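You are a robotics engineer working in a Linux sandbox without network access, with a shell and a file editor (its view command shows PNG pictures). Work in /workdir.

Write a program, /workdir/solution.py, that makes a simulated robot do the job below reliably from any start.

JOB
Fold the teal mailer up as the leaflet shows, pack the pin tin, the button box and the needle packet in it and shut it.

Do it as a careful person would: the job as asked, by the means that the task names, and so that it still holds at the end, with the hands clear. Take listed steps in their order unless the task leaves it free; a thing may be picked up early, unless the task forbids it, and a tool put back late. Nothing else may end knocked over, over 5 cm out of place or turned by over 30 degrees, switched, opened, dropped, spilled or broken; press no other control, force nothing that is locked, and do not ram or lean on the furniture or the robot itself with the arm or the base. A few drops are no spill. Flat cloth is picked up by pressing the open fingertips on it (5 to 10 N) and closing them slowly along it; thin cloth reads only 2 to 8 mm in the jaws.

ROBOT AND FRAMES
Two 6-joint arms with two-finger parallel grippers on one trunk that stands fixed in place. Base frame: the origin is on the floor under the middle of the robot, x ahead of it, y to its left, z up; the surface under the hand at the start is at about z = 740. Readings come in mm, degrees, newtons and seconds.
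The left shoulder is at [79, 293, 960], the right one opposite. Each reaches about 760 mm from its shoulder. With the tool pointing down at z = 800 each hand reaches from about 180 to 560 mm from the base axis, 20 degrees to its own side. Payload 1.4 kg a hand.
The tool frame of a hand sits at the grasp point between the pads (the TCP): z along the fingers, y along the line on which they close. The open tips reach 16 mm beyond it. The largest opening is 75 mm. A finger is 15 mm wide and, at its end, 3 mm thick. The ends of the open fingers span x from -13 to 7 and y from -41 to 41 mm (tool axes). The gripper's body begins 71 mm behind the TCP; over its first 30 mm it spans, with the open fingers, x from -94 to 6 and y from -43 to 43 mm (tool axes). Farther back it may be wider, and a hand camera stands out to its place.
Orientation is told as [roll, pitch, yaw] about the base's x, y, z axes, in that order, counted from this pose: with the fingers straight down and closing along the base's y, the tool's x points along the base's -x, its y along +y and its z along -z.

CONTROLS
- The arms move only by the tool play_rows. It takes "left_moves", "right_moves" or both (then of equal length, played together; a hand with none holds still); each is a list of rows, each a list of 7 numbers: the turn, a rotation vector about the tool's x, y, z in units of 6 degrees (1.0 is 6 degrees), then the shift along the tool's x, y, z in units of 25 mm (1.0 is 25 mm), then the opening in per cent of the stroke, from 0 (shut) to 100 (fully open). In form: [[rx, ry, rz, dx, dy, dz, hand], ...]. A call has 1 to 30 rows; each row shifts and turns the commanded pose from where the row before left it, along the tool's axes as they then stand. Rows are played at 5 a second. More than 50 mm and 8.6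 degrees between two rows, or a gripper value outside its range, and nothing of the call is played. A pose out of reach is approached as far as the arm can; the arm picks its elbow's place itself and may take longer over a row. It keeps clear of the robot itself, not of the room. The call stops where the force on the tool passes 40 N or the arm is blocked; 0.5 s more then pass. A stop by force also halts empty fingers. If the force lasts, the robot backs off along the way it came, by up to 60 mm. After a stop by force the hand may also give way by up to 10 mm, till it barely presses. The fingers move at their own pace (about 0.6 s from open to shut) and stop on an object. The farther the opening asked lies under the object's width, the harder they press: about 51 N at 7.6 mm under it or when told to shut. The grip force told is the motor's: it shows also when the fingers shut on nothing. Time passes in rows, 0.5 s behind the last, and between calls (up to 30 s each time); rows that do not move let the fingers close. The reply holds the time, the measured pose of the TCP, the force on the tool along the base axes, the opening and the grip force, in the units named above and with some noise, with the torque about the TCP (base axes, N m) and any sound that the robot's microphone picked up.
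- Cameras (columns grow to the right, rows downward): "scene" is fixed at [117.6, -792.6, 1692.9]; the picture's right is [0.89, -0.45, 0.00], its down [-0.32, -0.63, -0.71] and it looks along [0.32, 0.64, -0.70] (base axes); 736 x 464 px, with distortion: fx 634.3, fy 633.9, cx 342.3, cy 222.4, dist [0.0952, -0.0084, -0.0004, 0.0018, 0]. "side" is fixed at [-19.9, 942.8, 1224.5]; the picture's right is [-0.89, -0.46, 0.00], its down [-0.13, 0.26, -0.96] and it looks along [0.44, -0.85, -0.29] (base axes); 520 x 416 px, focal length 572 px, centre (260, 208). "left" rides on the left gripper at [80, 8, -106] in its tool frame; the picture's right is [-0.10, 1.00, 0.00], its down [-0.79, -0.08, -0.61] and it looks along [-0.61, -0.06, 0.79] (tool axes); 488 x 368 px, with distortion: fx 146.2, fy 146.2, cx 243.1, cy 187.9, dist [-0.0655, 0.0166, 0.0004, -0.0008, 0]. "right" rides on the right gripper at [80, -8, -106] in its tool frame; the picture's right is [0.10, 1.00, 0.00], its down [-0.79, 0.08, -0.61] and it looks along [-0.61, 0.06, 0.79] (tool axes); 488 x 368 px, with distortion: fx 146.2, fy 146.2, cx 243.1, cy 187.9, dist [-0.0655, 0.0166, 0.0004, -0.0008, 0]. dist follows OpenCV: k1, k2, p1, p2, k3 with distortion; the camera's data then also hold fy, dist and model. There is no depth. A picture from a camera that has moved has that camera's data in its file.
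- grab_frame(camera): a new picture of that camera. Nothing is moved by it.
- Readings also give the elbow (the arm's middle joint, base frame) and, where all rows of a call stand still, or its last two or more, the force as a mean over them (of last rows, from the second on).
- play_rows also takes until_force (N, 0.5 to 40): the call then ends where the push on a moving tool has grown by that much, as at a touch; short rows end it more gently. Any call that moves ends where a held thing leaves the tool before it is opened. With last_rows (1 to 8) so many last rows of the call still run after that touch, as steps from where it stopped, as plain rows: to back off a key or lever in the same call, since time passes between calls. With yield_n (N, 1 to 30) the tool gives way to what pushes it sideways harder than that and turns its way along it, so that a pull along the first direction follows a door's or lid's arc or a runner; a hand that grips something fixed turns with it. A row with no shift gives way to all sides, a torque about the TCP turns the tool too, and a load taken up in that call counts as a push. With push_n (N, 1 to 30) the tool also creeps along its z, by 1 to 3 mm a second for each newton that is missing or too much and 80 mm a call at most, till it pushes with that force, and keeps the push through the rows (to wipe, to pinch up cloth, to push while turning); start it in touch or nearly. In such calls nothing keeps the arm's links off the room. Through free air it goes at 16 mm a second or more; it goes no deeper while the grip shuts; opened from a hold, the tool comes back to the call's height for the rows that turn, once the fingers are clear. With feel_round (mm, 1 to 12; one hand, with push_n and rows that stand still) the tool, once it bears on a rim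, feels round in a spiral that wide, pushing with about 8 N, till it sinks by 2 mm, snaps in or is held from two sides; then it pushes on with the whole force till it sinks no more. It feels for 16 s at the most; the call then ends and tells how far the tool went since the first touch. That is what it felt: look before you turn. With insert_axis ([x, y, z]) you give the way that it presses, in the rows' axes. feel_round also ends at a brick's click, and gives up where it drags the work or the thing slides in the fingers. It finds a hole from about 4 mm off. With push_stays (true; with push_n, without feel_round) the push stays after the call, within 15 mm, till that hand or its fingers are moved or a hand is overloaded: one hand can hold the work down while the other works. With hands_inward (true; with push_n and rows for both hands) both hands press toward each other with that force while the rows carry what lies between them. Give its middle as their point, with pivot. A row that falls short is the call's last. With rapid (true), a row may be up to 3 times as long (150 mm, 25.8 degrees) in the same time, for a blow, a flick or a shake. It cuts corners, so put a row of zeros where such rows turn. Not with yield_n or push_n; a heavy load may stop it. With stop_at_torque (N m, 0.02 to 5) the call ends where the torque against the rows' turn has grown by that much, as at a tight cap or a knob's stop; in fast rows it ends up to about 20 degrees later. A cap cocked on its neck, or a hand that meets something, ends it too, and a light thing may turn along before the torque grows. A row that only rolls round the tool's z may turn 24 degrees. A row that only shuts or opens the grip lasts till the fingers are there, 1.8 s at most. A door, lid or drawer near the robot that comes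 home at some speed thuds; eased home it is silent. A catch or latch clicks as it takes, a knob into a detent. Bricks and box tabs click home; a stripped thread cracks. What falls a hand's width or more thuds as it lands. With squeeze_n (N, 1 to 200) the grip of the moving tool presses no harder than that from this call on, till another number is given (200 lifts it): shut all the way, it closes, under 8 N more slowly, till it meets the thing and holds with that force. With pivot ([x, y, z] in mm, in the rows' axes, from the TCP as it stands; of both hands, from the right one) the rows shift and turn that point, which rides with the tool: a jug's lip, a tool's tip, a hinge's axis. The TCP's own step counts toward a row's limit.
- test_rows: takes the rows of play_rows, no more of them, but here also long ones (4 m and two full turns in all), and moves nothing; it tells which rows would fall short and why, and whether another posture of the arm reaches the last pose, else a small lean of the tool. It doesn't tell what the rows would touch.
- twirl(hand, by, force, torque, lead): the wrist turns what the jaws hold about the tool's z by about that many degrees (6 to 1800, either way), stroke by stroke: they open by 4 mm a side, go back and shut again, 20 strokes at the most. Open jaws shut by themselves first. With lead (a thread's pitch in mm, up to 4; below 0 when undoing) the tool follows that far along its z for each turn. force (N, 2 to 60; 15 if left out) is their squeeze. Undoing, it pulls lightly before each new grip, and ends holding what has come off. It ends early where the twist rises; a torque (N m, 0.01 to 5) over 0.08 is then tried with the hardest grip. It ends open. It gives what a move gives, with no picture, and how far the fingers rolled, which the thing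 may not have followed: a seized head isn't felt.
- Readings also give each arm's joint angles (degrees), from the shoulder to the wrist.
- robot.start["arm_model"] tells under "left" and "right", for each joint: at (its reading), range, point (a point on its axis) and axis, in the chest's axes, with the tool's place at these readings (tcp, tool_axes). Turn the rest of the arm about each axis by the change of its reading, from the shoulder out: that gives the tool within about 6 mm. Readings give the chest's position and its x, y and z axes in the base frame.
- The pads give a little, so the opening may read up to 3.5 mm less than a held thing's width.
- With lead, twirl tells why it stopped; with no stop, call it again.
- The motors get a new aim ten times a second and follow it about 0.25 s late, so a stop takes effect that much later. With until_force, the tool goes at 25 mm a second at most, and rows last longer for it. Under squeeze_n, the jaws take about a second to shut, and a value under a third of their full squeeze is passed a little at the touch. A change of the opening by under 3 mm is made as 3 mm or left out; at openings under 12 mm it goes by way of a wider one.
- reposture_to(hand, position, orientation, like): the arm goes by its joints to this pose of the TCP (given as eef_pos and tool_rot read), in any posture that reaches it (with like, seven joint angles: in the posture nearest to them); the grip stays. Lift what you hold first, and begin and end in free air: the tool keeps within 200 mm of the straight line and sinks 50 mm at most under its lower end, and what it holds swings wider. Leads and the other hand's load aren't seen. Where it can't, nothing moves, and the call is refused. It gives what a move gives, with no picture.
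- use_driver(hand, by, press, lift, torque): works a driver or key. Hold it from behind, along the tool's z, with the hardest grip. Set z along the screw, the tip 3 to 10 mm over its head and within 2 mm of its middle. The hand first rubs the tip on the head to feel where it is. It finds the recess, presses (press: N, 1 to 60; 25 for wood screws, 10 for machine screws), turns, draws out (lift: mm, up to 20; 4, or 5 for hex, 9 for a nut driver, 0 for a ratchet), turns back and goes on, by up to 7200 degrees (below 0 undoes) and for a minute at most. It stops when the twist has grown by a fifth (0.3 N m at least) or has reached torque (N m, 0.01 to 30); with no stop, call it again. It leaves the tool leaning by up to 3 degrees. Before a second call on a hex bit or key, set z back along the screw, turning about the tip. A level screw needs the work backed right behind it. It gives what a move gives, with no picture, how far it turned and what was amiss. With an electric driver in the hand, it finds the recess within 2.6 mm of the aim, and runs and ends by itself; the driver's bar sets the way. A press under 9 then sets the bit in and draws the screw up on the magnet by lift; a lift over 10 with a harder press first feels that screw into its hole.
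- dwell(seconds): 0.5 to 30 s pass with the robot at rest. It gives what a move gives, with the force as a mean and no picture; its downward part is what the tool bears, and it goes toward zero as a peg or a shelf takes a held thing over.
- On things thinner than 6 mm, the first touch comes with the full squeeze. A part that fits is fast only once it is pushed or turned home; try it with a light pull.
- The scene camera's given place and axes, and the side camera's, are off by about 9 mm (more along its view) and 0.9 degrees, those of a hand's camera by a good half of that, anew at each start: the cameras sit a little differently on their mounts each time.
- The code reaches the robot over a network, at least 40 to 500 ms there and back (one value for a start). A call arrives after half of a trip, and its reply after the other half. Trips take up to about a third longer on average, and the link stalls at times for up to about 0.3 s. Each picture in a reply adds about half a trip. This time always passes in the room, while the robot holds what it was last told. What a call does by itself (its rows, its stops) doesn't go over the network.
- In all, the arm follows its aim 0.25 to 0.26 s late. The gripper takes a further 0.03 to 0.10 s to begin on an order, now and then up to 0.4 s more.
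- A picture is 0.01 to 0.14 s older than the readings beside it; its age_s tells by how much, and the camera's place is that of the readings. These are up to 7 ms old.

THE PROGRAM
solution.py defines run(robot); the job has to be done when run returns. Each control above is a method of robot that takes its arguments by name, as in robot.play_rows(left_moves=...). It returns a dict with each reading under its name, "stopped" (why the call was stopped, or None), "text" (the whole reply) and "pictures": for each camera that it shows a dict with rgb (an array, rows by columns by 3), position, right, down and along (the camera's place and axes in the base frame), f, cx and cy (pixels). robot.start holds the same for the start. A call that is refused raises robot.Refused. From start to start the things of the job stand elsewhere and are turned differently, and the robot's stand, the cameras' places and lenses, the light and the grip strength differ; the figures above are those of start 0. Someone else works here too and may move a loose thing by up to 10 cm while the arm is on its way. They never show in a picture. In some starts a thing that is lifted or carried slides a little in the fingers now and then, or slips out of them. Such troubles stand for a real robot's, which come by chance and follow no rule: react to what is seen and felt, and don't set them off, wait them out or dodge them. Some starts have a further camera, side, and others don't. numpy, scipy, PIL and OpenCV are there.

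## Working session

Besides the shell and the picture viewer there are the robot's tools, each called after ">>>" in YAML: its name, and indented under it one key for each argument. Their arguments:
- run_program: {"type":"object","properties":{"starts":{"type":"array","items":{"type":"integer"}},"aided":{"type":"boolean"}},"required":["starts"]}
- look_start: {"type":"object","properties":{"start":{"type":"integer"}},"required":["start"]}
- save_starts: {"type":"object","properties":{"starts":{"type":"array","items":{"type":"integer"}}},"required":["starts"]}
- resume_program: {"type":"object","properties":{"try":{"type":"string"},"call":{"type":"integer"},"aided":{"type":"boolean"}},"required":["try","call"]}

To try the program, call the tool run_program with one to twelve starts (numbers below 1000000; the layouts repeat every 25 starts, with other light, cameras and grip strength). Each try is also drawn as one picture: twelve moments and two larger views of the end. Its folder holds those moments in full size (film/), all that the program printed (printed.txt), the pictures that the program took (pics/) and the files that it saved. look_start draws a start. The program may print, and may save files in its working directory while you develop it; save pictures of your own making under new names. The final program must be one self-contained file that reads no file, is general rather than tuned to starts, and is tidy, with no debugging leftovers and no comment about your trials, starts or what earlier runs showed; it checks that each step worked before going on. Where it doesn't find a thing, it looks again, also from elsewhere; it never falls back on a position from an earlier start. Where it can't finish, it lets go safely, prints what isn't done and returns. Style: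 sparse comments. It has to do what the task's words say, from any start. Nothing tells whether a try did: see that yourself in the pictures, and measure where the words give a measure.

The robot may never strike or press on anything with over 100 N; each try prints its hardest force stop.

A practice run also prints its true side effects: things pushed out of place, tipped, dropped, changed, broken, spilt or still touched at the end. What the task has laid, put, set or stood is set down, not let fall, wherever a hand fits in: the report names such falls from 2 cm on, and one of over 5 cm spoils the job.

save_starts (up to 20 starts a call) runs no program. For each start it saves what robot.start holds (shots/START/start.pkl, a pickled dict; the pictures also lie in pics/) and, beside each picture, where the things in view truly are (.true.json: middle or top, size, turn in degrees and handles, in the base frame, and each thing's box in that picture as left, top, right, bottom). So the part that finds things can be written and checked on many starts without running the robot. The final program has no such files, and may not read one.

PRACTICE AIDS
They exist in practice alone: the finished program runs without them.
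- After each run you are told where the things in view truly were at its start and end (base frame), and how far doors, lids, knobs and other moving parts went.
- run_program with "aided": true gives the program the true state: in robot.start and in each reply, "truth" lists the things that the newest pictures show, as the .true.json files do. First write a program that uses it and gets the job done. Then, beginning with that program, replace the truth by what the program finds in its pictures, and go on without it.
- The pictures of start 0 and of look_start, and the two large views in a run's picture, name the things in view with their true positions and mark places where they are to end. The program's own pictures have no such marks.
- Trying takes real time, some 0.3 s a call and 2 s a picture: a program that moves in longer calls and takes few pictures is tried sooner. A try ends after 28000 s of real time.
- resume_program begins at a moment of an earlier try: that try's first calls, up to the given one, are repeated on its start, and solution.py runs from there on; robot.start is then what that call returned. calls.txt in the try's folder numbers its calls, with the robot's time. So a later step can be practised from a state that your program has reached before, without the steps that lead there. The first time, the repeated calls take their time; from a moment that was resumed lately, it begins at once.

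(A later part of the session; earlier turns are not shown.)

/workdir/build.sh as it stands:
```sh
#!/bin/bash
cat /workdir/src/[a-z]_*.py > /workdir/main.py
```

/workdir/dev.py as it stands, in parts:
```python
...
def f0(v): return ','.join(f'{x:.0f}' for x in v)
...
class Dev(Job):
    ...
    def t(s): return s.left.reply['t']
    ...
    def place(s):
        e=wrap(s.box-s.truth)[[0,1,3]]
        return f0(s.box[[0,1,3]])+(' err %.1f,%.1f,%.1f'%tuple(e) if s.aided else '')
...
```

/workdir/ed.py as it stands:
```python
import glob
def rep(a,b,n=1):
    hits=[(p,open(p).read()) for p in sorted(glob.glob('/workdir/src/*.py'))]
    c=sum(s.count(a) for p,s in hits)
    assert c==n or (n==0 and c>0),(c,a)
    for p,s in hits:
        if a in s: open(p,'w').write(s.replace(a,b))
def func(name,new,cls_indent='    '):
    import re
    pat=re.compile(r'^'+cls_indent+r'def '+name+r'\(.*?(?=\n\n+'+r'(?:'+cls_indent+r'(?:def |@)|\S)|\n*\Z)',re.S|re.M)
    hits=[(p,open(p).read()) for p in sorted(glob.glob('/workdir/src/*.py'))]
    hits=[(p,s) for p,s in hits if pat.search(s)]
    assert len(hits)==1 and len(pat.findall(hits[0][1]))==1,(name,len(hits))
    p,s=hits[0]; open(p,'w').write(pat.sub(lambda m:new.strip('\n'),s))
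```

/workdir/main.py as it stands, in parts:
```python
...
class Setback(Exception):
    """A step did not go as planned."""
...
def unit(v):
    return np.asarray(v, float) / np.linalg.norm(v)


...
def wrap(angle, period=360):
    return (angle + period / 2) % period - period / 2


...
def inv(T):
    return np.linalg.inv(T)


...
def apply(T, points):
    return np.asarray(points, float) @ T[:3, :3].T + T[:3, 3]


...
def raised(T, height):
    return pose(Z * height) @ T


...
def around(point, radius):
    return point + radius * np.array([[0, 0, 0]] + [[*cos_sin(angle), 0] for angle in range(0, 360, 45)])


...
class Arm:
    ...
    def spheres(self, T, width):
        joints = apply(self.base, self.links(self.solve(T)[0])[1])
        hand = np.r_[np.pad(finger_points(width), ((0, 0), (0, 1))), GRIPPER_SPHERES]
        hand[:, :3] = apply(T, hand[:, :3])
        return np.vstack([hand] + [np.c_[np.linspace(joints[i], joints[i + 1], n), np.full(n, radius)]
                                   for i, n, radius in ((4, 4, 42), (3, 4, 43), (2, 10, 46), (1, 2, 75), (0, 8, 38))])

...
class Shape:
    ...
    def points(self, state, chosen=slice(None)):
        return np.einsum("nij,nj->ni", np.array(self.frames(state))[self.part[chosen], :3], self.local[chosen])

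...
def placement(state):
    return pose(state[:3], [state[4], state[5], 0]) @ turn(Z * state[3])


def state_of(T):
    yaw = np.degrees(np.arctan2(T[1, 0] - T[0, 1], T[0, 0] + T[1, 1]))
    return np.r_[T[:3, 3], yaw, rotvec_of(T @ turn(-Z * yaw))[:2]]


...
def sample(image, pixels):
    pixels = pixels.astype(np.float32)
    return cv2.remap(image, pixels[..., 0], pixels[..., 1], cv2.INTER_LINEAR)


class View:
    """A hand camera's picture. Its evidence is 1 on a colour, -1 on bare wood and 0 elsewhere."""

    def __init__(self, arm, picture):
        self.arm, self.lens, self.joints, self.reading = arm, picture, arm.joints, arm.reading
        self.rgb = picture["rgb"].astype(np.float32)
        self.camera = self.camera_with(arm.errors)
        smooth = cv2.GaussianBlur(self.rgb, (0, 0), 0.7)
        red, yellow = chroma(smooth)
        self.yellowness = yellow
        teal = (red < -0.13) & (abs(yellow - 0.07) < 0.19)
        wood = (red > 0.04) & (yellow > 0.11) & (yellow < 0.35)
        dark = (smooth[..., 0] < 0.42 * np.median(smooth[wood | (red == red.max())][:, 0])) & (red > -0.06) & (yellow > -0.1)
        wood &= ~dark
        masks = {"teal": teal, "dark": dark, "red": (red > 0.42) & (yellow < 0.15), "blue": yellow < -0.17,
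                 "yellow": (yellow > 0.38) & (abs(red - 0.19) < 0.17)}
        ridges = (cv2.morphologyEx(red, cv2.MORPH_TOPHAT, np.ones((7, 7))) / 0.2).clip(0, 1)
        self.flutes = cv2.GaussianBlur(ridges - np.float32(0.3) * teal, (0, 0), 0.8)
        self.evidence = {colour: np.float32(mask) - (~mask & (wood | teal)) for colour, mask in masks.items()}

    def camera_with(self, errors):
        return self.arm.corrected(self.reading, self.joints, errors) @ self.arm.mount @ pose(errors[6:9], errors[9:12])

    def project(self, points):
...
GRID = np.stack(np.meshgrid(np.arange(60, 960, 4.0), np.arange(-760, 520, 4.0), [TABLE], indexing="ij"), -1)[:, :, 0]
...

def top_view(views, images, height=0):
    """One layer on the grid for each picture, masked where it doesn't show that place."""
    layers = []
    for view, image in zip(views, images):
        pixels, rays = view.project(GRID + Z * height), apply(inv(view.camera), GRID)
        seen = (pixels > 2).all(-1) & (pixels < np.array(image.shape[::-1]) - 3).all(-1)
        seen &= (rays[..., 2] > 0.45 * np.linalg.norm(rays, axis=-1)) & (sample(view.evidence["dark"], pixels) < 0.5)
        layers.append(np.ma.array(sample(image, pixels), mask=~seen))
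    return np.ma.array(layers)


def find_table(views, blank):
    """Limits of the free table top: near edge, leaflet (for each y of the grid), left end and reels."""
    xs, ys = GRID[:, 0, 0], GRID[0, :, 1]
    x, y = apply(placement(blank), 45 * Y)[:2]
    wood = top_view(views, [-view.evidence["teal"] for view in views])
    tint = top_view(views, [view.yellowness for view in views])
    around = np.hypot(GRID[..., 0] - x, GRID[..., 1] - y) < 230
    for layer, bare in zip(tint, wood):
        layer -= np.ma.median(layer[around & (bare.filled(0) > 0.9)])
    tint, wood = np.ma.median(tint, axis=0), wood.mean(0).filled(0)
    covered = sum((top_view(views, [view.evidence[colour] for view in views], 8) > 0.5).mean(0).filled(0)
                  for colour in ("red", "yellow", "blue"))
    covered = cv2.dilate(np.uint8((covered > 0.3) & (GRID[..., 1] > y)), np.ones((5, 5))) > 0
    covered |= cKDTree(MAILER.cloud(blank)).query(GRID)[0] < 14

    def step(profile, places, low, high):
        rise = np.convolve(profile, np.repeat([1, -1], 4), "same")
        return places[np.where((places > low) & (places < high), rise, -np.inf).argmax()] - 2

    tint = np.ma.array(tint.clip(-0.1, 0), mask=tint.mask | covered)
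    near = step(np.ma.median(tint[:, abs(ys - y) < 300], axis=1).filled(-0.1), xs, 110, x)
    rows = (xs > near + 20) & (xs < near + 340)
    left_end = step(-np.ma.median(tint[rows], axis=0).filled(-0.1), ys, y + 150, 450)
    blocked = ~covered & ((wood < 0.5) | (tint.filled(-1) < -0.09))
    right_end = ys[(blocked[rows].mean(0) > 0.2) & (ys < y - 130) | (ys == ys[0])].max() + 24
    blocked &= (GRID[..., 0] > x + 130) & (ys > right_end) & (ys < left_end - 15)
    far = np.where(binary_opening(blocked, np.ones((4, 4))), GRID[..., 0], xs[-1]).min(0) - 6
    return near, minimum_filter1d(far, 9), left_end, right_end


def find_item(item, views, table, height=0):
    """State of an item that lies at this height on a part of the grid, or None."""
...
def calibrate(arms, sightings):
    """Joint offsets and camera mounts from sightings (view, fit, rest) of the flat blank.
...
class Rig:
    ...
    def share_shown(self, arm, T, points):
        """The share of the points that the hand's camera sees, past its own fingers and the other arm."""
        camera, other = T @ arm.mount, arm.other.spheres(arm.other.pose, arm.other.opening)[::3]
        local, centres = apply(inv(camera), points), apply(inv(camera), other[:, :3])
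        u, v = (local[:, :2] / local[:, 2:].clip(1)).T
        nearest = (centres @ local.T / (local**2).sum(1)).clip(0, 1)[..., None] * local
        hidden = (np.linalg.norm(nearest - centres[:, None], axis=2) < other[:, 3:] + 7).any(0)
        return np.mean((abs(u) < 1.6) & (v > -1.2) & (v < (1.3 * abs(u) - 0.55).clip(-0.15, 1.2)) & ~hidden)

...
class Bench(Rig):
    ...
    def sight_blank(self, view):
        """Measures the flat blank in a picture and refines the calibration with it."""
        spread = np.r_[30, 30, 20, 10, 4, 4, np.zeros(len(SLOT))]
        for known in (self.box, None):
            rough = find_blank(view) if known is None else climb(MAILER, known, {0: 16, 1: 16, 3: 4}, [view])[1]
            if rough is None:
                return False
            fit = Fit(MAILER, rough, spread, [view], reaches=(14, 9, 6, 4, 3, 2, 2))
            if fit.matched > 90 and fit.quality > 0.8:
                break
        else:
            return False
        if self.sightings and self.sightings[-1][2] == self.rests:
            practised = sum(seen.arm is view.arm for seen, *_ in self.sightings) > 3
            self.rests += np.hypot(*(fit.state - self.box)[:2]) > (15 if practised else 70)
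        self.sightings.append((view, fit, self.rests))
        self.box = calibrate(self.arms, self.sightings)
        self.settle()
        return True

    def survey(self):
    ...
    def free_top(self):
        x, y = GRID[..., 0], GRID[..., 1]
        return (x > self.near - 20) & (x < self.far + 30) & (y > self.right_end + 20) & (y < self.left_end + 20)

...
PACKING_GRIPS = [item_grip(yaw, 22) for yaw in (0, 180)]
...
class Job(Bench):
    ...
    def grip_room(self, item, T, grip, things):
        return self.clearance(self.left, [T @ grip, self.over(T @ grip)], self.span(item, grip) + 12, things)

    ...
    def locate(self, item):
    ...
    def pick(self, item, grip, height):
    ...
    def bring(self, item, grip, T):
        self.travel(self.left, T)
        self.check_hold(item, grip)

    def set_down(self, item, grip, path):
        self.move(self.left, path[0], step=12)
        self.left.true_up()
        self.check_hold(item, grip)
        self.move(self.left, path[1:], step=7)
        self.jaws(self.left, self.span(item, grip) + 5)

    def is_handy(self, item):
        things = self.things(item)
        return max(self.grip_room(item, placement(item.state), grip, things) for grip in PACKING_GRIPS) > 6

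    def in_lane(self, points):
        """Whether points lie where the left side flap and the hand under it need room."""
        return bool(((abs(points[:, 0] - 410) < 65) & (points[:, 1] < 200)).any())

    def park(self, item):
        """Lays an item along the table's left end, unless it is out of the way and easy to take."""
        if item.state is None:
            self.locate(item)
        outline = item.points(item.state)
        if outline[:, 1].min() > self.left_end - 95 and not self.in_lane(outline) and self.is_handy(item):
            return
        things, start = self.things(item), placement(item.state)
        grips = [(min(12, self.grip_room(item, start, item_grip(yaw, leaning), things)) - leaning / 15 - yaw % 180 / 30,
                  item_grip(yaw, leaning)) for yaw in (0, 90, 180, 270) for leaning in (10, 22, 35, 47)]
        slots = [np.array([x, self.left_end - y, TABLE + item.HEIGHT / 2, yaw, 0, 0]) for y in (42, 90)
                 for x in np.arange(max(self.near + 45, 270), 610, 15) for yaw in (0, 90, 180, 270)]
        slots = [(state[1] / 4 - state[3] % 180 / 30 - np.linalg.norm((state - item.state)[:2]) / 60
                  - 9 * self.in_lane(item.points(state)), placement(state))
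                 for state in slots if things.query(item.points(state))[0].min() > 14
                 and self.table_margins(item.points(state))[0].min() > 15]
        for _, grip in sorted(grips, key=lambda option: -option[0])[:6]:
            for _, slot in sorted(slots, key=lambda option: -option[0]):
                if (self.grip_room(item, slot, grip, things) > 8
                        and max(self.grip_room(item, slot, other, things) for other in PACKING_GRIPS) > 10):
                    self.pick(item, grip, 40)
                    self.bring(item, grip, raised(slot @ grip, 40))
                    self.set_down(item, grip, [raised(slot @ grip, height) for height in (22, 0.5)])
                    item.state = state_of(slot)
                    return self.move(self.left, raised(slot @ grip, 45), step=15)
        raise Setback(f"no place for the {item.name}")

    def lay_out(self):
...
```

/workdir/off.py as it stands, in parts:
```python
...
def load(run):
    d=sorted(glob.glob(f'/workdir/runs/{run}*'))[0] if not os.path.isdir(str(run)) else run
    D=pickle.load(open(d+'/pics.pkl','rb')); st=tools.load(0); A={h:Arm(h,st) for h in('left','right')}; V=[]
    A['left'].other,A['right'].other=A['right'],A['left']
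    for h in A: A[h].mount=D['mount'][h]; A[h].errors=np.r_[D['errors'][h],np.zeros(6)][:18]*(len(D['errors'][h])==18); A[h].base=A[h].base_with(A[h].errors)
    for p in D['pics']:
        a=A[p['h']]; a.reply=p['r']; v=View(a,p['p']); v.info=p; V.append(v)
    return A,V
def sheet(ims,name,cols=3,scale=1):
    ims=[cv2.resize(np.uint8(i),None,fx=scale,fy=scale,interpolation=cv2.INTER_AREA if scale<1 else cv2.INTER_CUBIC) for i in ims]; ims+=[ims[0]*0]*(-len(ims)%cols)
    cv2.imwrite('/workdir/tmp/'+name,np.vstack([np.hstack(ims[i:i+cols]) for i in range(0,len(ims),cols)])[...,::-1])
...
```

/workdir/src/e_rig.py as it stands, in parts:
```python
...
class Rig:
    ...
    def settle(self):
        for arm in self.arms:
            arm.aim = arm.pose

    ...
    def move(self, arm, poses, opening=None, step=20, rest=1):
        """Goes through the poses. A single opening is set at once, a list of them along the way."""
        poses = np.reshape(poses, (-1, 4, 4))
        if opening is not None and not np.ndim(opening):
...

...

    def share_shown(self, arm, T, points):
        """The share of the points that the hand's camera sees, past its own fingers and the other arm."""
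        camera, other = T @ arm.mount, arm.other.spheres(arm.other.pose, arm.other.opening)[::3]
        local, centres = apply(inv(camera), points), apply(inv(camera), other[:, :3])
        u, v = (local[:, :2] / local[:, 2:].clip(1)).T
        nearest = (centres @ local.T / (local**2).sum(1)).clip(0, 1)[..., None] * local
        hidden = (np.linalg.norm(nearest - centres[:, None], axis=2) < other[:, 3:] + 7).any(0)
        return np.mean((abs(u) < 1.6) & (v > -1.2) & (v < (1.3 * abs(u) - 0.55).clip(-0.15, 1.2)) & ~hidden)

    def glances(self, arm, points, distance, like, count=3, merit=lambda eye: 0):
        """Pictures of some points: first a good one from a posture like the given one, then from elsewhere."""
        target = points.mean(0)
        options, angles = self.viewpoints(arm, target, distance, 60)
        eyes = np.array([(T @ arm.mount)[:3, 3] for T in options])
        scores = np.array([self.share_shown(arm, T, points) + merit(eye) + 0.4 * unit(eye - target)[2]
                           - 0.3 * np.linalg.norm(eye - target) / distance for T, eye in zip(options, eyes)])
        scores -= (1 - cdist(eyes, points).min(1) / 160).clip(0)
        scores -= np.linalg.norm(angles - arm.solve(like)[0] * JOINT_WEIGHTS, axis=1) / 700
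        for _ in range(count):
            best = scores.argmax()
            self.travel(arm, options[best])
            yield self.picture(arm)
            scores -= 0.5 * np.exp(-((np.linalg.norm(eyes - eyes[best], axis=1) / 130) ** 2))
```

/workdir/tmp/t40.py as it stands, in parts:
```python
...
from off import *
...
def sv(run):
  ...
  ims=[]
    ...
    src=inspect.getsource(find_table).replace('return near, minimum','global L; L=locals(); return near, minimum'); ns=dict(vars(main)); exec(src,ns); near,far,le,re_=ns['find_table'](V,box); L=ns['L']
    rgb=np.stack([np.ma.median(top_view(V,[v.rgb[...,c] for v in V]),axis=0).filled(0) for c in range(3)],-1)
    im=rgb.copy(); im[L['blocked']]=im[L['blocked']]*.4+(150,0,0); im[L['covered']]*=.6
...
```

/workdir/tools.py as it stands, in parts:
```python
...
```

View /workdir/tmp/t40.png

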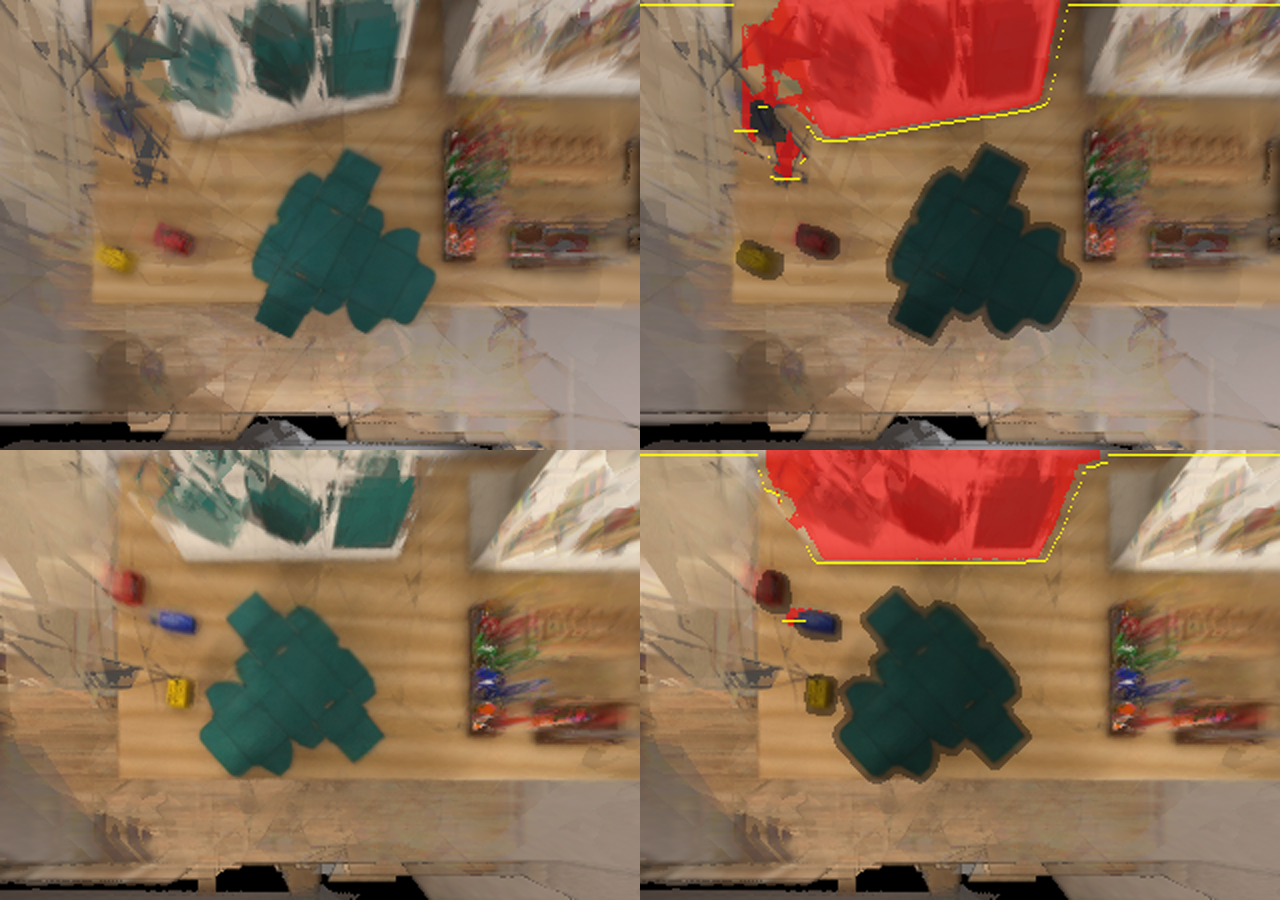

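```bash
cd /workdir && python3 - <<'EOF'
from ed import *
rep('''class View:
''','''def hidden_by(spheres, eye, points, margin):
    centres, rays = spheres[:, :3] - eye, points - eye
    tangents = np.sqrt(((centres**2).sum(1) - (spheres[:, 3] + margin) ** 2).clip(0))
    return ((rays @ centres.T) > np.linalg.norm(rays, axis=-1, keepdims=True) * tangents).any(-1)


class View:
''')
rep('''        self.camera = self.camera_with(arm.errors)
        smooth''','''        self.camera = self.camera_with(arm.errors)
        self.other_arm = arm.other.spheres(arm.other.pose, arm.other.width)[::3]
        smooth''')
rep('''        layers.append(np.ma.array(sample(image, pixels), mask=~seen))''','''        seen[seen] = ~hidden_by(view.other_arm, view.camera[:3, 3], GRID[seen], 15)
        layers.append(np.ma.array(sample(image, pixels), mask=~seen))''')
rep("binary_opening(blocked, np.ones((4, 4)))","binary_opening(blocked, np.ones((8, 8)))")
rep('''        local, centres = apply(inv(camera), points), apply(inv(camera), other[:, :3])
        u, v = (local[:, :2] / local[:, 2:].clip(1)).T
        nearest = (centres @ local.T / (local**2).sum(1)).clip(0, 1)[..., None] * local
        hidden = (np.linalg.norm(nearest - centres[:, None], axis=2) < other[:, 3:] + 7).any(0)
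''','''        local, hidden = apply(inv(camera), points), hidden_by(other, camera[:3, 3], points, 7)
        u, v = (local[:, :2] / local[:, 2:].clip(1)).T
''')
EOF
python3 - <<'EOF'
import sys; sys.path.insert(0,'/workdir')
from ed import *
rep('''    tangents = np.sqrt(((centres**2).sum(1) - (spheres[:, 3] + margin) ** 2).clip(0))
    return ((rays @ centres.T) > np.linalg.norm(rays, axis=-1, keepdims=True) * tangents).any(-1)
''','''    tangents = np.sqrt(((centres**2).sum(1) - (spheres[:, 3] + margin) ** 2).clip(0))
    lengths = np.linalg.norm(rays, axis=1, keepdims=True)
    return ((rays @ centres.T > lengths * tangents) & (lengths > tangents)).any(1)
''')
EOF
sed -i "s/a=A\[p\['h'\]\]; a.reply=p\['r'\]; v=View/a=A[p['h']]; a.reply=a.other.reply=p['r']; v=View/" off.py; ./build.sh; time python3 tmp/t40.py 081_start108 081_start114
cat > tmp/t41.py <<'EOF'
import sys; sys.path.insert(0,'/workdir/tmp')
from t40 import *
for d in sorted(glob.glob('/workdir/runs/07[589]_start*')+glob.glob('/workdir/runs/081_start*')):
    run=d.split('/')[-1]; box,V=sv(run); near,far,le,re_=find_table(V,box); D=pickle.load(open(d+'/state01.pkl','rb'))
    g=Job.__new__(Job); g.near,g.far,g.left_end,g.right_end=near,far,le,re_
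    out=[]
    for it in D['items']:
        s=find_item(it,V,g.free_top()); t=[v for k,v in D['titems'].items() if it.name in k]
        out.append('none' if s is None else f'{s[0]-t[0][0]:.0f},{s[1]-t[0][1]:.0f},{wrap(s[3]-t[0][3],180):.0f}' if t else '?')
    m=(GRID[0,:,1]>re_)&(GRID[0,:,1]<le)
    print(run,f0([near,le,re_]),f0([near-D['near'],le-D['left_end'],re_-D['right_end']]),'far min',far[m].min(),D['far'][m].min(),'diff',f0(np.percentile((far.clip(0,760)-D['far'].clip(0,760))[m],[0,10,90,100])),*out,flush=True)
EOF
python3 tmp/t41.py
```

```text
075_start40 250,182,-512 0,0,0 far min 666.0 666.0 diff 0,0,0,30 1,-2,-1 0,-1,1 -1,-1,2
075_start41 298,282,-400 0,0,0 far min 698.0 698.0 diff 0,0,0,0 -1,-2,1 -1,-1,1 -1,1,0
075_start42 298,282,-404 0,0,0 far min 698.0 698.0 diff 0,0,0,0 -0,-2,-2 -0,-3,-1 -1,-2,-1
075_start43 250,234,-452 0,0,0 far min 602.0 602.0 diff 0,0,0,18 -2,-2,-0 -2,-1,2 -2,-3,-0
078_start25 298,238,-456 0,0,0 far min 690.0 686.0 diff 0,0,0,4 -1,1,-0 -2,-1,-1 -2,-0,-0
078_start44 250,182,-500 0,0,0 far min 658.0 658.0 diff 0,0,0,4 -0,-2,0 1,-1,1 -1,-0,3
078_start45 250,130,-572 0,0,0 far min 670.0 670.0 diff 0,0,0,20 1,-1,-1 -0,-3,0 1,-1,-0
078_start47 302,178,-504 0,0,0 far min 702.0 702.0 diff 0,0,0,0 -0,-1,1 -0,-1,-0 0,0,0
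078_start48 254,230,-452 0,0,0 far min 642.0 638.0 diff 0,0,4,32 -1,0,-1 -0,0,-1 -0,-1,0
078_start49 150,230,-464 0,0,0 far min 554.0 554.0 diff 0,0,0,8 -1,-1,0 -1,-0,-1 -1,0,-0
078_start60 250,234,-448 0,0,0 far min 666.0 646.0 diff 0,0,110,114 -1,-2,0 -2,-0,1 -0,2,1
078_start61 302,178,-504 0,0,0 far min 702.0 698.0 diff 0,0,0,4 -0,-2,0 2,-2,-0 0,-1,1
079_start45 250,130,-572 0,0,0 far min 670.0 670.0 diff 0,0,0,24 1,-1,-0 -0,-3,0 1,-1,-1
079_start49 150,230,-460 0,0,0 far min 554.0 554.0 diff 0,0,0,32 -1,-1,-0 -1,0,-1 -1,1,-0
079_start52 302,230,-456 0,0,0 far min 722.0 670.0 diff 0,0,46,90 -1,-2,1 2,1,-2 0,0,-0
079_start54 298,278,-404 0,0,0 far min 710.0 710.0 diff 0,0,0,0 -0,-2,1 2,0,-1 2,-1,-0
079_start56 154,230,-460 0,0,0 far min 514.0 514.0 diff 0,0,0,62 -2,-3,-3 -2,-0,0 -1,-1,0
079_start57 302,234,-452 0,0,0 far min 678.0 678.0 diff 0,0,0,0 -0,-0,-2 2,-1,0 -1,-2,3
079_start62 150,278,-404 0,0,0 far min 538.0 538.0 diff 0,0,0,44 -3,-3,-1 -1,-1,-1 -2,-1,0
079_start63 202,230,-464 0,0,0 far min 602.0 602.0 diff 0,0,4,52 2,0,-0 1,-0,-0 2,0,-0
081_start108 346,330,-352 0,0,0 far min 634.0 602.0 diff 0,0,32,114 0,-1,-1 1,2,-0 3,3,1
081_start109 202,182,-508 0,0,0 far min 626.0 626.0 diff 0,0,0,84 -1,-0,1 -1,-1,1 -1,-1,-0
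081_start114 298,282,-404 0,0,0 far min 734.0 618.0 diff 0,0,4,142 -1,0,1 -1,-1,0 -1,-1,0
081_start121 150,230,-460 0,0,0 far min 558.0 558.0 diff 0,0,0,98 -2,-1,0 -1,-1,-0 0,-2,-0
real	0m13.498s
user	0m22.039s
sys	0m1.378s
```

View /workdir/tmp/t40.png

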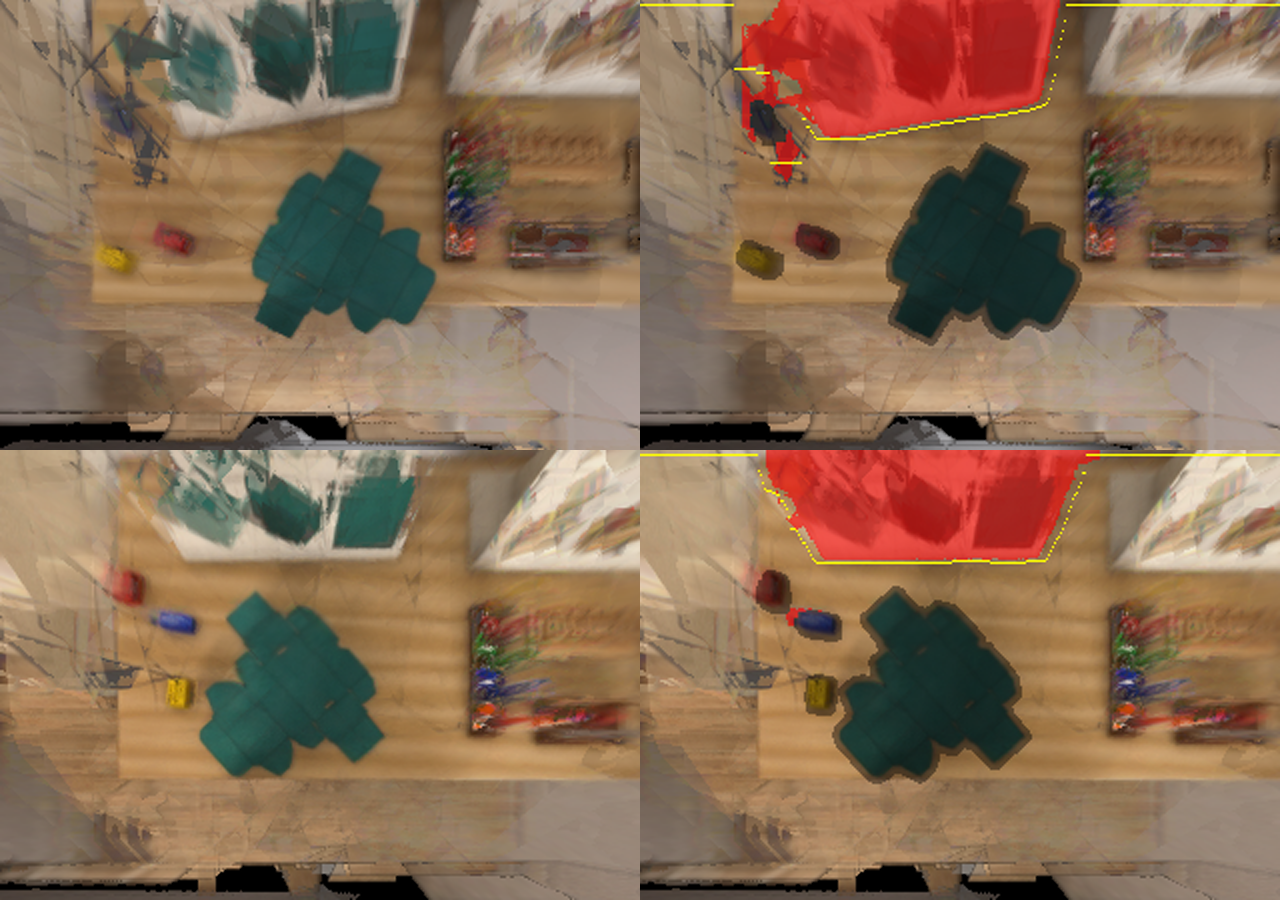

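```bash
cd /workdir && cat > tmp/t42.py <<'EOF'
import sys; sys.path.insert(0,'/workdir/tmp')
from t40 import *
box,V=sv('081_start108'); ims=[]
for v in V:
    p=v.project(np.array([640.,225,740])); print(v.arm.name,f0(p))
    if 0<p[0]<488 and 0<p[1]<368:
        im=np.uint8(v.rgb).copy(); im[v.evidence['dark']>0,2]+=60; cv2.circle(im,tuple(np.int32(p)),5,(255,0,255),1); ims.append(im)
sheet(ims[:6],'t42.png',3,.85)
EOF
python3 tmp/t42.py | tr '\n' ' '
```

```text
right 283,262 left 300,242 right 4,219 right 188,168 right 329,247 right 323,-360 right 291,-147 right 301,263 left -3000,-3000 left -62,-549 left 295,195 left 272,268 left 294,274 left 338,225 
```

View /workdir/tmp/t42.png

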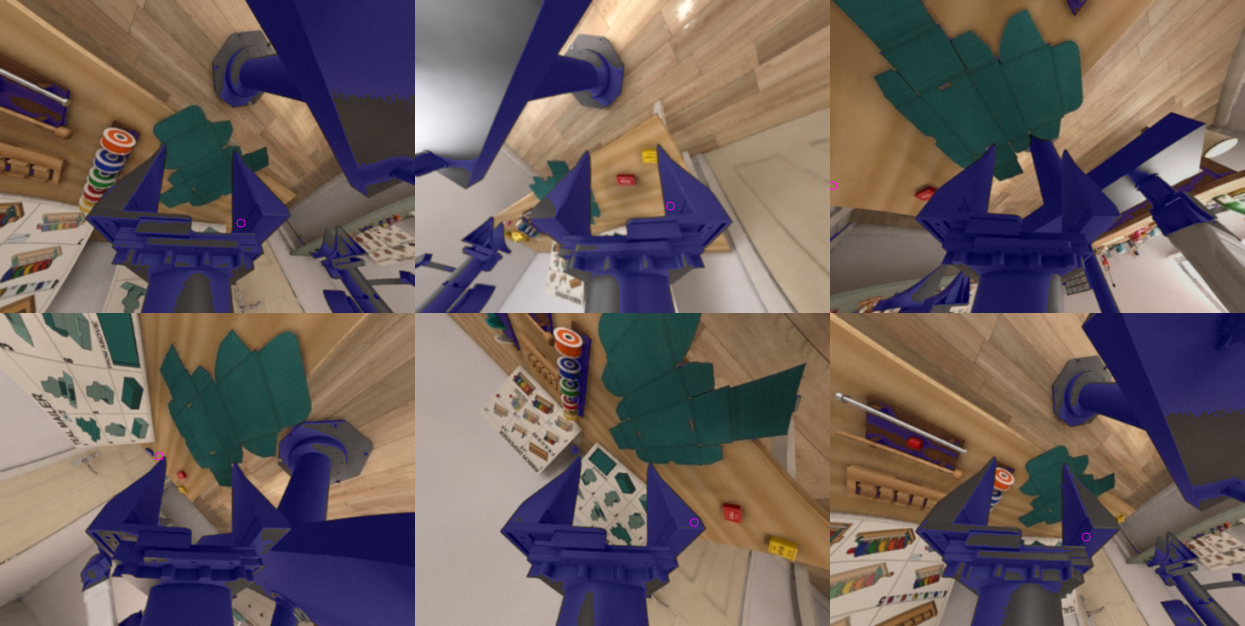

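```bash
cd /workdir && python3 - <<'EOF'
from ed import *
rep('''def hidden_by(spheres, eye, points, margin):
    centres, rays = spheres[:, :3] - eye, points - eye
    tangents = np.sqrt(((centres**2).sum(1) - (spheres[:, 3] + margin) ** 2).clip(0))
    lengths = np.linalg.norm(rays, axis=1, keepdims=True)
    return ((rays @ centres.T > lengths * tangents) & (lengths > tangents)).any(1)
''','''def in_sight(camera, points, other_arm, lowest):
    """Which points a hand's camera sees past the other arm and its own gripper, which begins at `lowest`."""
    rays, centres = apply(inv(camera), points), apply(inv(camera), other_arm[::3, :3])
    u, v = np.moveaxis(rays[..., :2] / rays[..., 2:].clip(1), -1, 0)
    tangents = np.sqrt(((centres**2).sum(1) - (other_arm[::3, 3] + 10) ** 2).clip(0))
    lengths = np.linalg.norm(rays, axis=-1, keepdims=True)
    hidden = ((rays @ centres.T > lengths * tangents) & (lengths > tangents)).any(-1)
    return (abs(u) < 1.6) & (v > -1.2) & (v < (1.3 * abs(u) - 0.55).clip(lowest, 1.2)) & ~hidden
''')
rep("        self.other_arm = arm.other.spheres(arm.other.pose, arm.other.width)[::3]\n","        self.other_arm = arm.other.spheres(arm.other.pose, arm.other.width)\n")
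func('top_view','''
def top_view(views, images, height=0):
    """One layer on the grid for each picture, masked where it doesn't show that place."""
    layers = []
    for view, image in zip(views, images):
        pixels = view.project(GRID + Z * height)
        seen = sample(view.evidence["dark"], pixels) < 0.5
        seen[seen] = in_sight(view.camera, GRID[seen], view.other_arm, 0.2)
        layers.append(np.ma.array(sample(image, pixels), mask=~seen))
    return np.ma.array(layers)
''','')
import re
s=open('src/e_rig.py').read(); a=s.index('    def share_shown'); b=s.index('    def glances'); s=s[:a]+s[b:]
s=s.replace('''        eyes = np.array([(T @ arm.mount)[:3, 3] for T in options])
        scores = np.array([self.share_shown(arm, T, points) + merit(eye) + 0.4 * unit(eye - target)[2]
                           - 0.3 * np.linalg.norm(eye - target) / distance for T, eye in zip(options, eyes)])
''','''        cameras, other = np.array(options) @ arm.mount, arm.other.spheres(arm.other.pose, arm.other.opening)
        eyes = cameras[:, :3, 3]
        scores = np.array([in_sight(camera, points, other, -0.15).mean() + merit(eye) + 0.4 * unit(eye - target)[2]
                           - 0.3 * np.linalg.norm(eye - target) / distance for camera, eye in zip(cameras, eyes)])
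''')
open('src/e_rig.py','w').write(s)
rep('''        self.box = calibrate(self.arms, self.sightings)
        self.settle()
        for view in views:''','''        self.box = calibrate(self.arms, self.sightings)
        self.settle()
        views += self.glances(self.left, around(self.box[:3] + [110, 250, 0], 150), 380, self.left.aim, 1)
        for view in views:''')
rep('''        for _, grip in sorted(grips, key=lambda option: -option[0])[:6]:
            for _, slot in sorted(slots, key=lambda option: -option[0]):
                if (self.grip_room(item, slot, grip, things) > 8
                        and max(self.grip_room(item, slot, other, things) for other in PACKING_GRIPS) > 10):
                    self.pick(item, grip, 40)
                    self.bring(item, grip, raised(slot @ grip, 40))
                    self.set_down(item, grip, [raised(slot @ grip, height) for height in (22, 0.5)])
                    item.state = state_of(slot)
                    return self.move(self.left, raised(slot @ grip, 45), step=15)
        raise Setback(f"no place for the {item.name}")
''','''        grips, slots = [sorted(options, key=lambda option: -option[0]) for options in (grips, slots)]
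        for least in (9, 3, -3):
            for grip in [grip for merit, grip in grips[:6] if merit > min(least, grips[0][0]) - 9]:
                for _, slot in slots:
                    if min(self.grip_room(item, slot, grip, things), self.packing_room(item, slot, things)) > least:
                        return grip, slot
        raise Setback(f"no place for the {item.name}")

    def park(self, item):
        """Lays an item along the table's left end, unless it is out of the way and easy to take."""
        if item.state is None:
            self.locate(item)
        outline = item.points(item.state)
        if outline[:, 1].min() > self.left_end - 95 and not self.in_lane(outline) and self.is_handy(item):
            return
        grip, slot = self.plan_parking(item)
        self.pick(item, grip, 40)
        self.bring(item, grip, raised(slot @ grip, 40))
        self.set_down(item, grip, [raised(slot @ grip, height) for height in (22, 0.5)])
        item.state = state_of(slot)
        self.move(self.left, raised(slot @ grip, 45), step=15)
''')
rep('''    def park(self, item):
        """Lays an item along the table's left end, unless it is out of the way and easy to take."""
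        if item.state is None:
            self.locate(item)
        outline = item.points(item.state)
        if outline[:, 1].min() > self.left_end - 95 and not self.in_lane(outline) and self.is_handy(item):
            return
        things, start''','''    def plan_parking(self, item):
        """A grip, and a slot from which the item can be packed."""
        things, start''')
rep('''    def is_handy(self, item):
        things = self.things(item)
        return max(self.grip_room(item, placement(item.state), grip, things) for grip in PACKING_GRIPS) > 6
''','''    def packing_room(self, item, T, things):
        return max(self.grip_room(item, T, grip, things) for grip in PACKING_GRIPS)

    def is_handy(self, item):
        return self.packing_room(item, placement(item.state), self.things(item)) > 6
''')
EOF
./build.sh; python3 tmp/t40.py 081_start108 079_start62; python3 tmp/t41.py
```

```text
075_start40 250,178,-512 0,-4,0 far min 666.0 666.0 diff -8,0,0,8 1,-2,-1 0,-1,2 -2,-1,2
075_start41 298,282,-396 0,0,4 far min 698.0 698.0 diff -4,0,0,4 -1,-2,1 -1,1,-0 -1,1,0
075_start42 298,282,-404 0,0,0 far min 698.0 698.0 diff -4,0,4,8 -0,-2,-2 -0,-3,-2 -1,-2,-1
075_start43 250,234,-452 0,0,0 far min 602.0 602.0 diff -8,0,4,28 -2,-2,-0 -2,-1,2 -2,-3,-0
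078_start25 298,238,-456 0,0,0 far min 690.0 686.0 diff -12,0,4,12 -1,1,0 -2,-0,0 -2,-1,0
078_start44 250,182,-500 0,0,0 far min 658.0 658.0 diff -98,-91,0,28 -0,-2,0 -0,-1,1 -2,1,0
078_start45 250,130,-568 0,0,4 far min 670.0 670.0 diff -24,0,4,28 0,-1,-1 -1,-3,0 2,1,0
078_start47 302,182,-504 0,4,0 far min 702.0 702.0 diff -4,0,0,18 -0,-1,1 -1,-1,-0 -1,-1,1
078_start48 254,230,-452 0,0,0 far min 642.0 638.0 diff 0,0,8,44 1,2,-1 -0,0,-2 -0,-1,0
078_start49 150,230,-460 0,0,4 far min 554.0 554.0 diff -8,0,32,58 -0,-3,0 -1,-0,-1 -0,1,-0
078_start60 250,234,-448 0,0,0 far min 670.0 646.0 diff -4,0,110,114 -1,-2,0 -2,-1,2 -0,2,1
078_start61 302,178,-504 0,0,0 far min 702.0 698.0 diff -8,0,4,4 -0,-2,0 3,-2,1 0,-1,0
079_start45 250,134,-568 0,4,4 far min 670.0 670.0 diff -28,0,0,28 0,-1,0 -0,-3,0 2,1,-0
079_start49 150,230,-460 0,0,0 far min 554.0 554.0 diff -4,0,34,62 -0,-3,0 -1,-0,-1 0,1,-0
079_start52 302,234,-456 0,4,0 far min 722.0 670.0 diff 0,0,42,90 -1,-2,1 2,1,-2 0,0,-0
079_start54 298,282,-408 0,4,-4 far min 710.0 710.0 diff -8,0,0,4 -0,-2,0 2,0,-1 -1,-3,1
079_start56 150,230,-460 -4,0,0 far min 514.0 514.0 diff 0,0,4,86 -2,-3,-3 -4,-1,1 -3,-2,0
079_start57 302,234,-452 0,0,0 far min 678.0 678.0 diff 0,0,0,20 0,1,-2 1,-1,0 -2,-1,1
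079_start62 150,278,-404 0,0,0 far min 538.0 538.0 diff -28,0,0,16 -2,-2,-0 -1,-1,-0 -2,-1,-0
079_start63 202,234,-464 0,4,0 far min 602.0 602.0 diff -24,0,12,54 2,0,-0 1,1,1 2,0,-0
081_start108 342,334,-352 -4,4,0 far min 682.0 602.0 diff -4,0,88,158 1,-1,-0 1,0,1 3,3,2
081_start109 202,186,-504 0,4,4 far min 626.0 626.0 diff -20,0,0,84 -2,2,-0 -1,-1,1 -1,-1,-0
081_start114 298,282,-408 0,0,-4 far min 734.0 618.0 diff -4,0,0,142 4,8,18 -1,-1,0 -1,-1,0
081_start121 150,230,-456 0,0,4 far min 558.0 558.0 diff -74,-4,0,20 -2,-1,0 -1,-1,-1 0,-2,-0
```

View /workdir/tmp/t40.png

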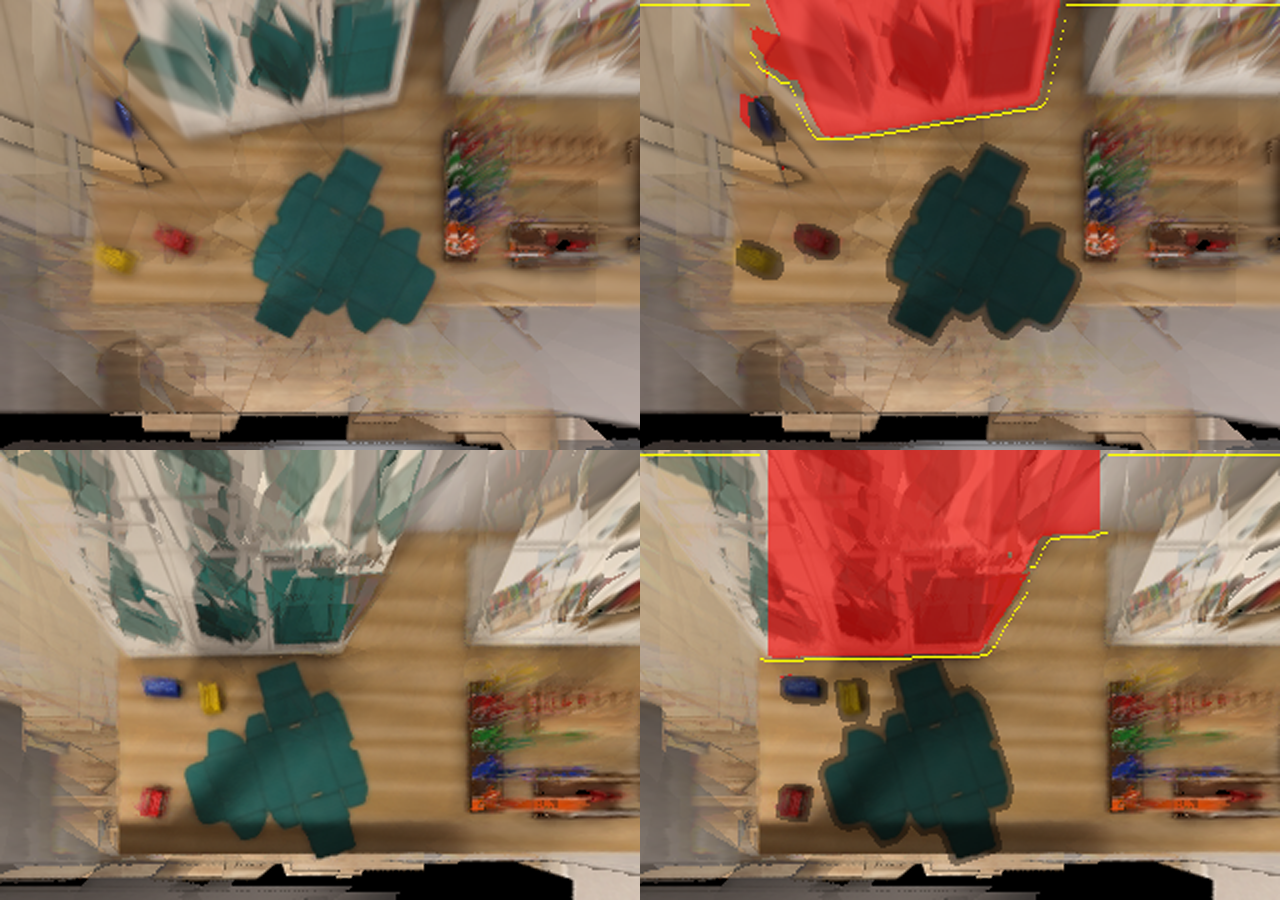

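```bash
cd /workdir && sed -n 30,62p runs/080_start114/calls.txt | tr '\n' ';'; echo; ls runs/080_start114/pics | grep png | sed -n 18,30p | tr '\n' ' '; echo; ls runs/080_start114/film; head -12 runs/081_start114/log.txt | cut -c1-200; awk '$1>=31 && $1<=42' runs/081_start114/trace.txt | cut -c1-150; cat runs/080_start114/pics/0[5-6]*_left.json | head -c 900
```

```text
30 74.5 s grab_frame;31 79.1 s play_rows;32 79.3 s grab_frame;33 90.3 s play_rows;34 90.5 s grab_frame;35 93.3 s play_rows;36 94.9 s play_rows;37 96.8 s play_rows;38 98.3 s play_rows;39 100.0 s play_rows;40 101.9 s play_rows;41 104.8 s play_rows;42 106.3 s play_rows;43 108.1 s play_rows;44 111.5 s play_rows;45 111.7 s grab_frame;46 115.0 s play_rows;47 115.1 s grab_frame;48 117.9 s play_rows;49 119.4 s play_rows;50 121.5 s play_rows;51 123.0 s play_rows;52 124.1 s play_rows;53 125.6 s play_rows;54 127.3 s play_rows;55 128.9 s play_rows;56 130.7 s play_rows;57 132.8 s play_rows;58 133.0 s grab_frame;59 135.3 s play_rows;60 136.8 s play_rows;61 138.8 s play_rows;62 140.3 s play_rows;
042_left.png 045_left.png 059_left.png 062_left.png 075_left.png 088_left.png 102_left.png 121_right.png 141_right.png 159_right.png 163_left.png 169_right.png 179_right.png 
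00_0s.png
01_44s.png
02_97s.png
03_153s.png
04_216s.png
05_302s.png
06_422s.png
07_588s.png
08_772s.png
09_953s.png
10_1117s.png
11_1272s.png
[0] find the mailer t=0 call=0 F1
  survey | 502,-93,42 err -1.4,0.2,-0.3 | table | 298,902,282,-404 | 672,246,-4 err -0.8,1.5,1 z748 tilt0 | 467,154,-5 err -1.4,-0.6,0 z748 tilt0 | 605,156,81 err -1.2,-0.8,0 z748 tilt0
[1] put the pin tin aside t=85 call=32 F4
  pick pin 681,245,-5 err 7.7,-2.0,0 z748 tilt0 w 33.0
[2] put the button box aside t=116 call=43 F6
  pick but 469,155,-5 err 2.3,-0.4,0 z748 tilt0 w 32.6
[3] put the needle packet aside t=134 call=54 F3
  pick nee 613,156,80 err 6.3,-0.5,0 z749 tilt0 w 60.2
[4] lay the blank out t=156 call=65 F6
  blank 501,-93,42 err -1.6,0.3,-0.3
  blank 484,-69,92 err 0.4,-1.0,-0.2
  blank 454,-45,135 err -0.2,-0.9,-0.5
31 travel:821 l 71,339,164 d0,2,1 F-2,2,-0 w74.9 r -334,-110,161 d-1,0,-1 F0,1,-1 w74.9
33 travel:821 l 356,141,119 d3,1,0 F-2,2,1 w51.8 r -335,-109,160 d-1,1,-1 F1,-1,-0 w74.9
35 pick:1436 l 357,134,27 d-2,0,-2 F-3,2,1 w51.8
36 pick:1438 l 360,135,8 d2,1,1 F-4,4,4 w51.8
37 pick:1439 l 361,134,8 d3,1,1 F0,-0,1 w33.0
38 pick:1442 l 361,135,47 d2,2,0 F1,-0,-0 w33.0
39 travel:821 l 270,204,47 d-1,-1,0 F1,-1,-1 w33.0
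40 set_down:1454 l 271,207,27 d-0,2,-2 F-1,-0,-1 w33.0
41 set_down:1457 l 271,204,7 d1,-0,-0 F-1,1,1 w33.0
42 set_down:1458 l 272,204,7 d1,-1,-0 F1,-0,1 w39.0
{"position": [546.5, 259.9, 881.6], "right": [0.1506, 0.9873, 0.0518], "down": [0.2857, -0.0935, 0.9538], "along": [0.9465, -0.1288, -0.2961], "f": 146.2, "cx": 243.1, "cy": 187.9, "fy": 146.2, "dist": [-0.0655, 0.0166, 0.0004, -0.0008, 0], "model": "radial", "age_s": 0.033}{"position": [457.6, 229.6, 881.2], "right": [0.0371, 0.9983, 0.0454], "down": [0.2924, -0.0542, 0.9548], "along": [0.9556, -0.0223, -0.2939], "f": 146.2, "cx": 243.1, "cy": 187.9, "fy": 146.2, "dist": [-0.0655, 0.0166, 0.0004, -0.0008, 0], "model": "radial", "age_s": 0.042}
```

```bash
cd /workdir && ls runs/080_start114/pics | grep png | tr '\n' ' ' | cut -c1-520; python3 - <<'EOF'
import cv2,numpy as np,json
d='/workdir/runs/080_start114/pics/'
import glob
fs=sorted(glob.glob(d+'0*_left.png'))
fs=[f for f in fs if 44<int(f.split('/')[-1][:3])<70]
print(fs)
for f in fs: print(json.load(open(f[:-3]+'json'))['position'])
cv2.imwrite('/workdir/tmp/a.png',np.hstack([cv2.imread(f)[:300,60:430] for f in fs[:4]]))
EOF
```

```text
000_left.png 000_right.png 000_scene.png 000_side.png 004_right.png 005_left.png 009_right.png 011_right.png 014_right.png 018_right.png 021_right.png 024_right.png 028_left.png 030_left.png 033_left.png 037_left.png 040_left.png 042_left.png 045_left.png 059_left.png 062_left.png 075_left.png 088_left.png 102_left.png 121_right.png 141_right.png 159_right.png 163_left.png 169_right.png 179_right.png 188_right.png 210_left.png 226_left.png 247_left.png 257_right.png 269_right.png 281_right.png 287_right.png 297_lef
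['/workdir/runs/080_start114/pics/045_left.png', '/workdir/runs/080_start114/pics/059_left.png', '/workdir/runs/080_start114/pics/062_left.png']
[536.4, 256.0, 881.9]
[546.5, 259.9, 881.6]
[457.6, 229.6, 881.2]
```

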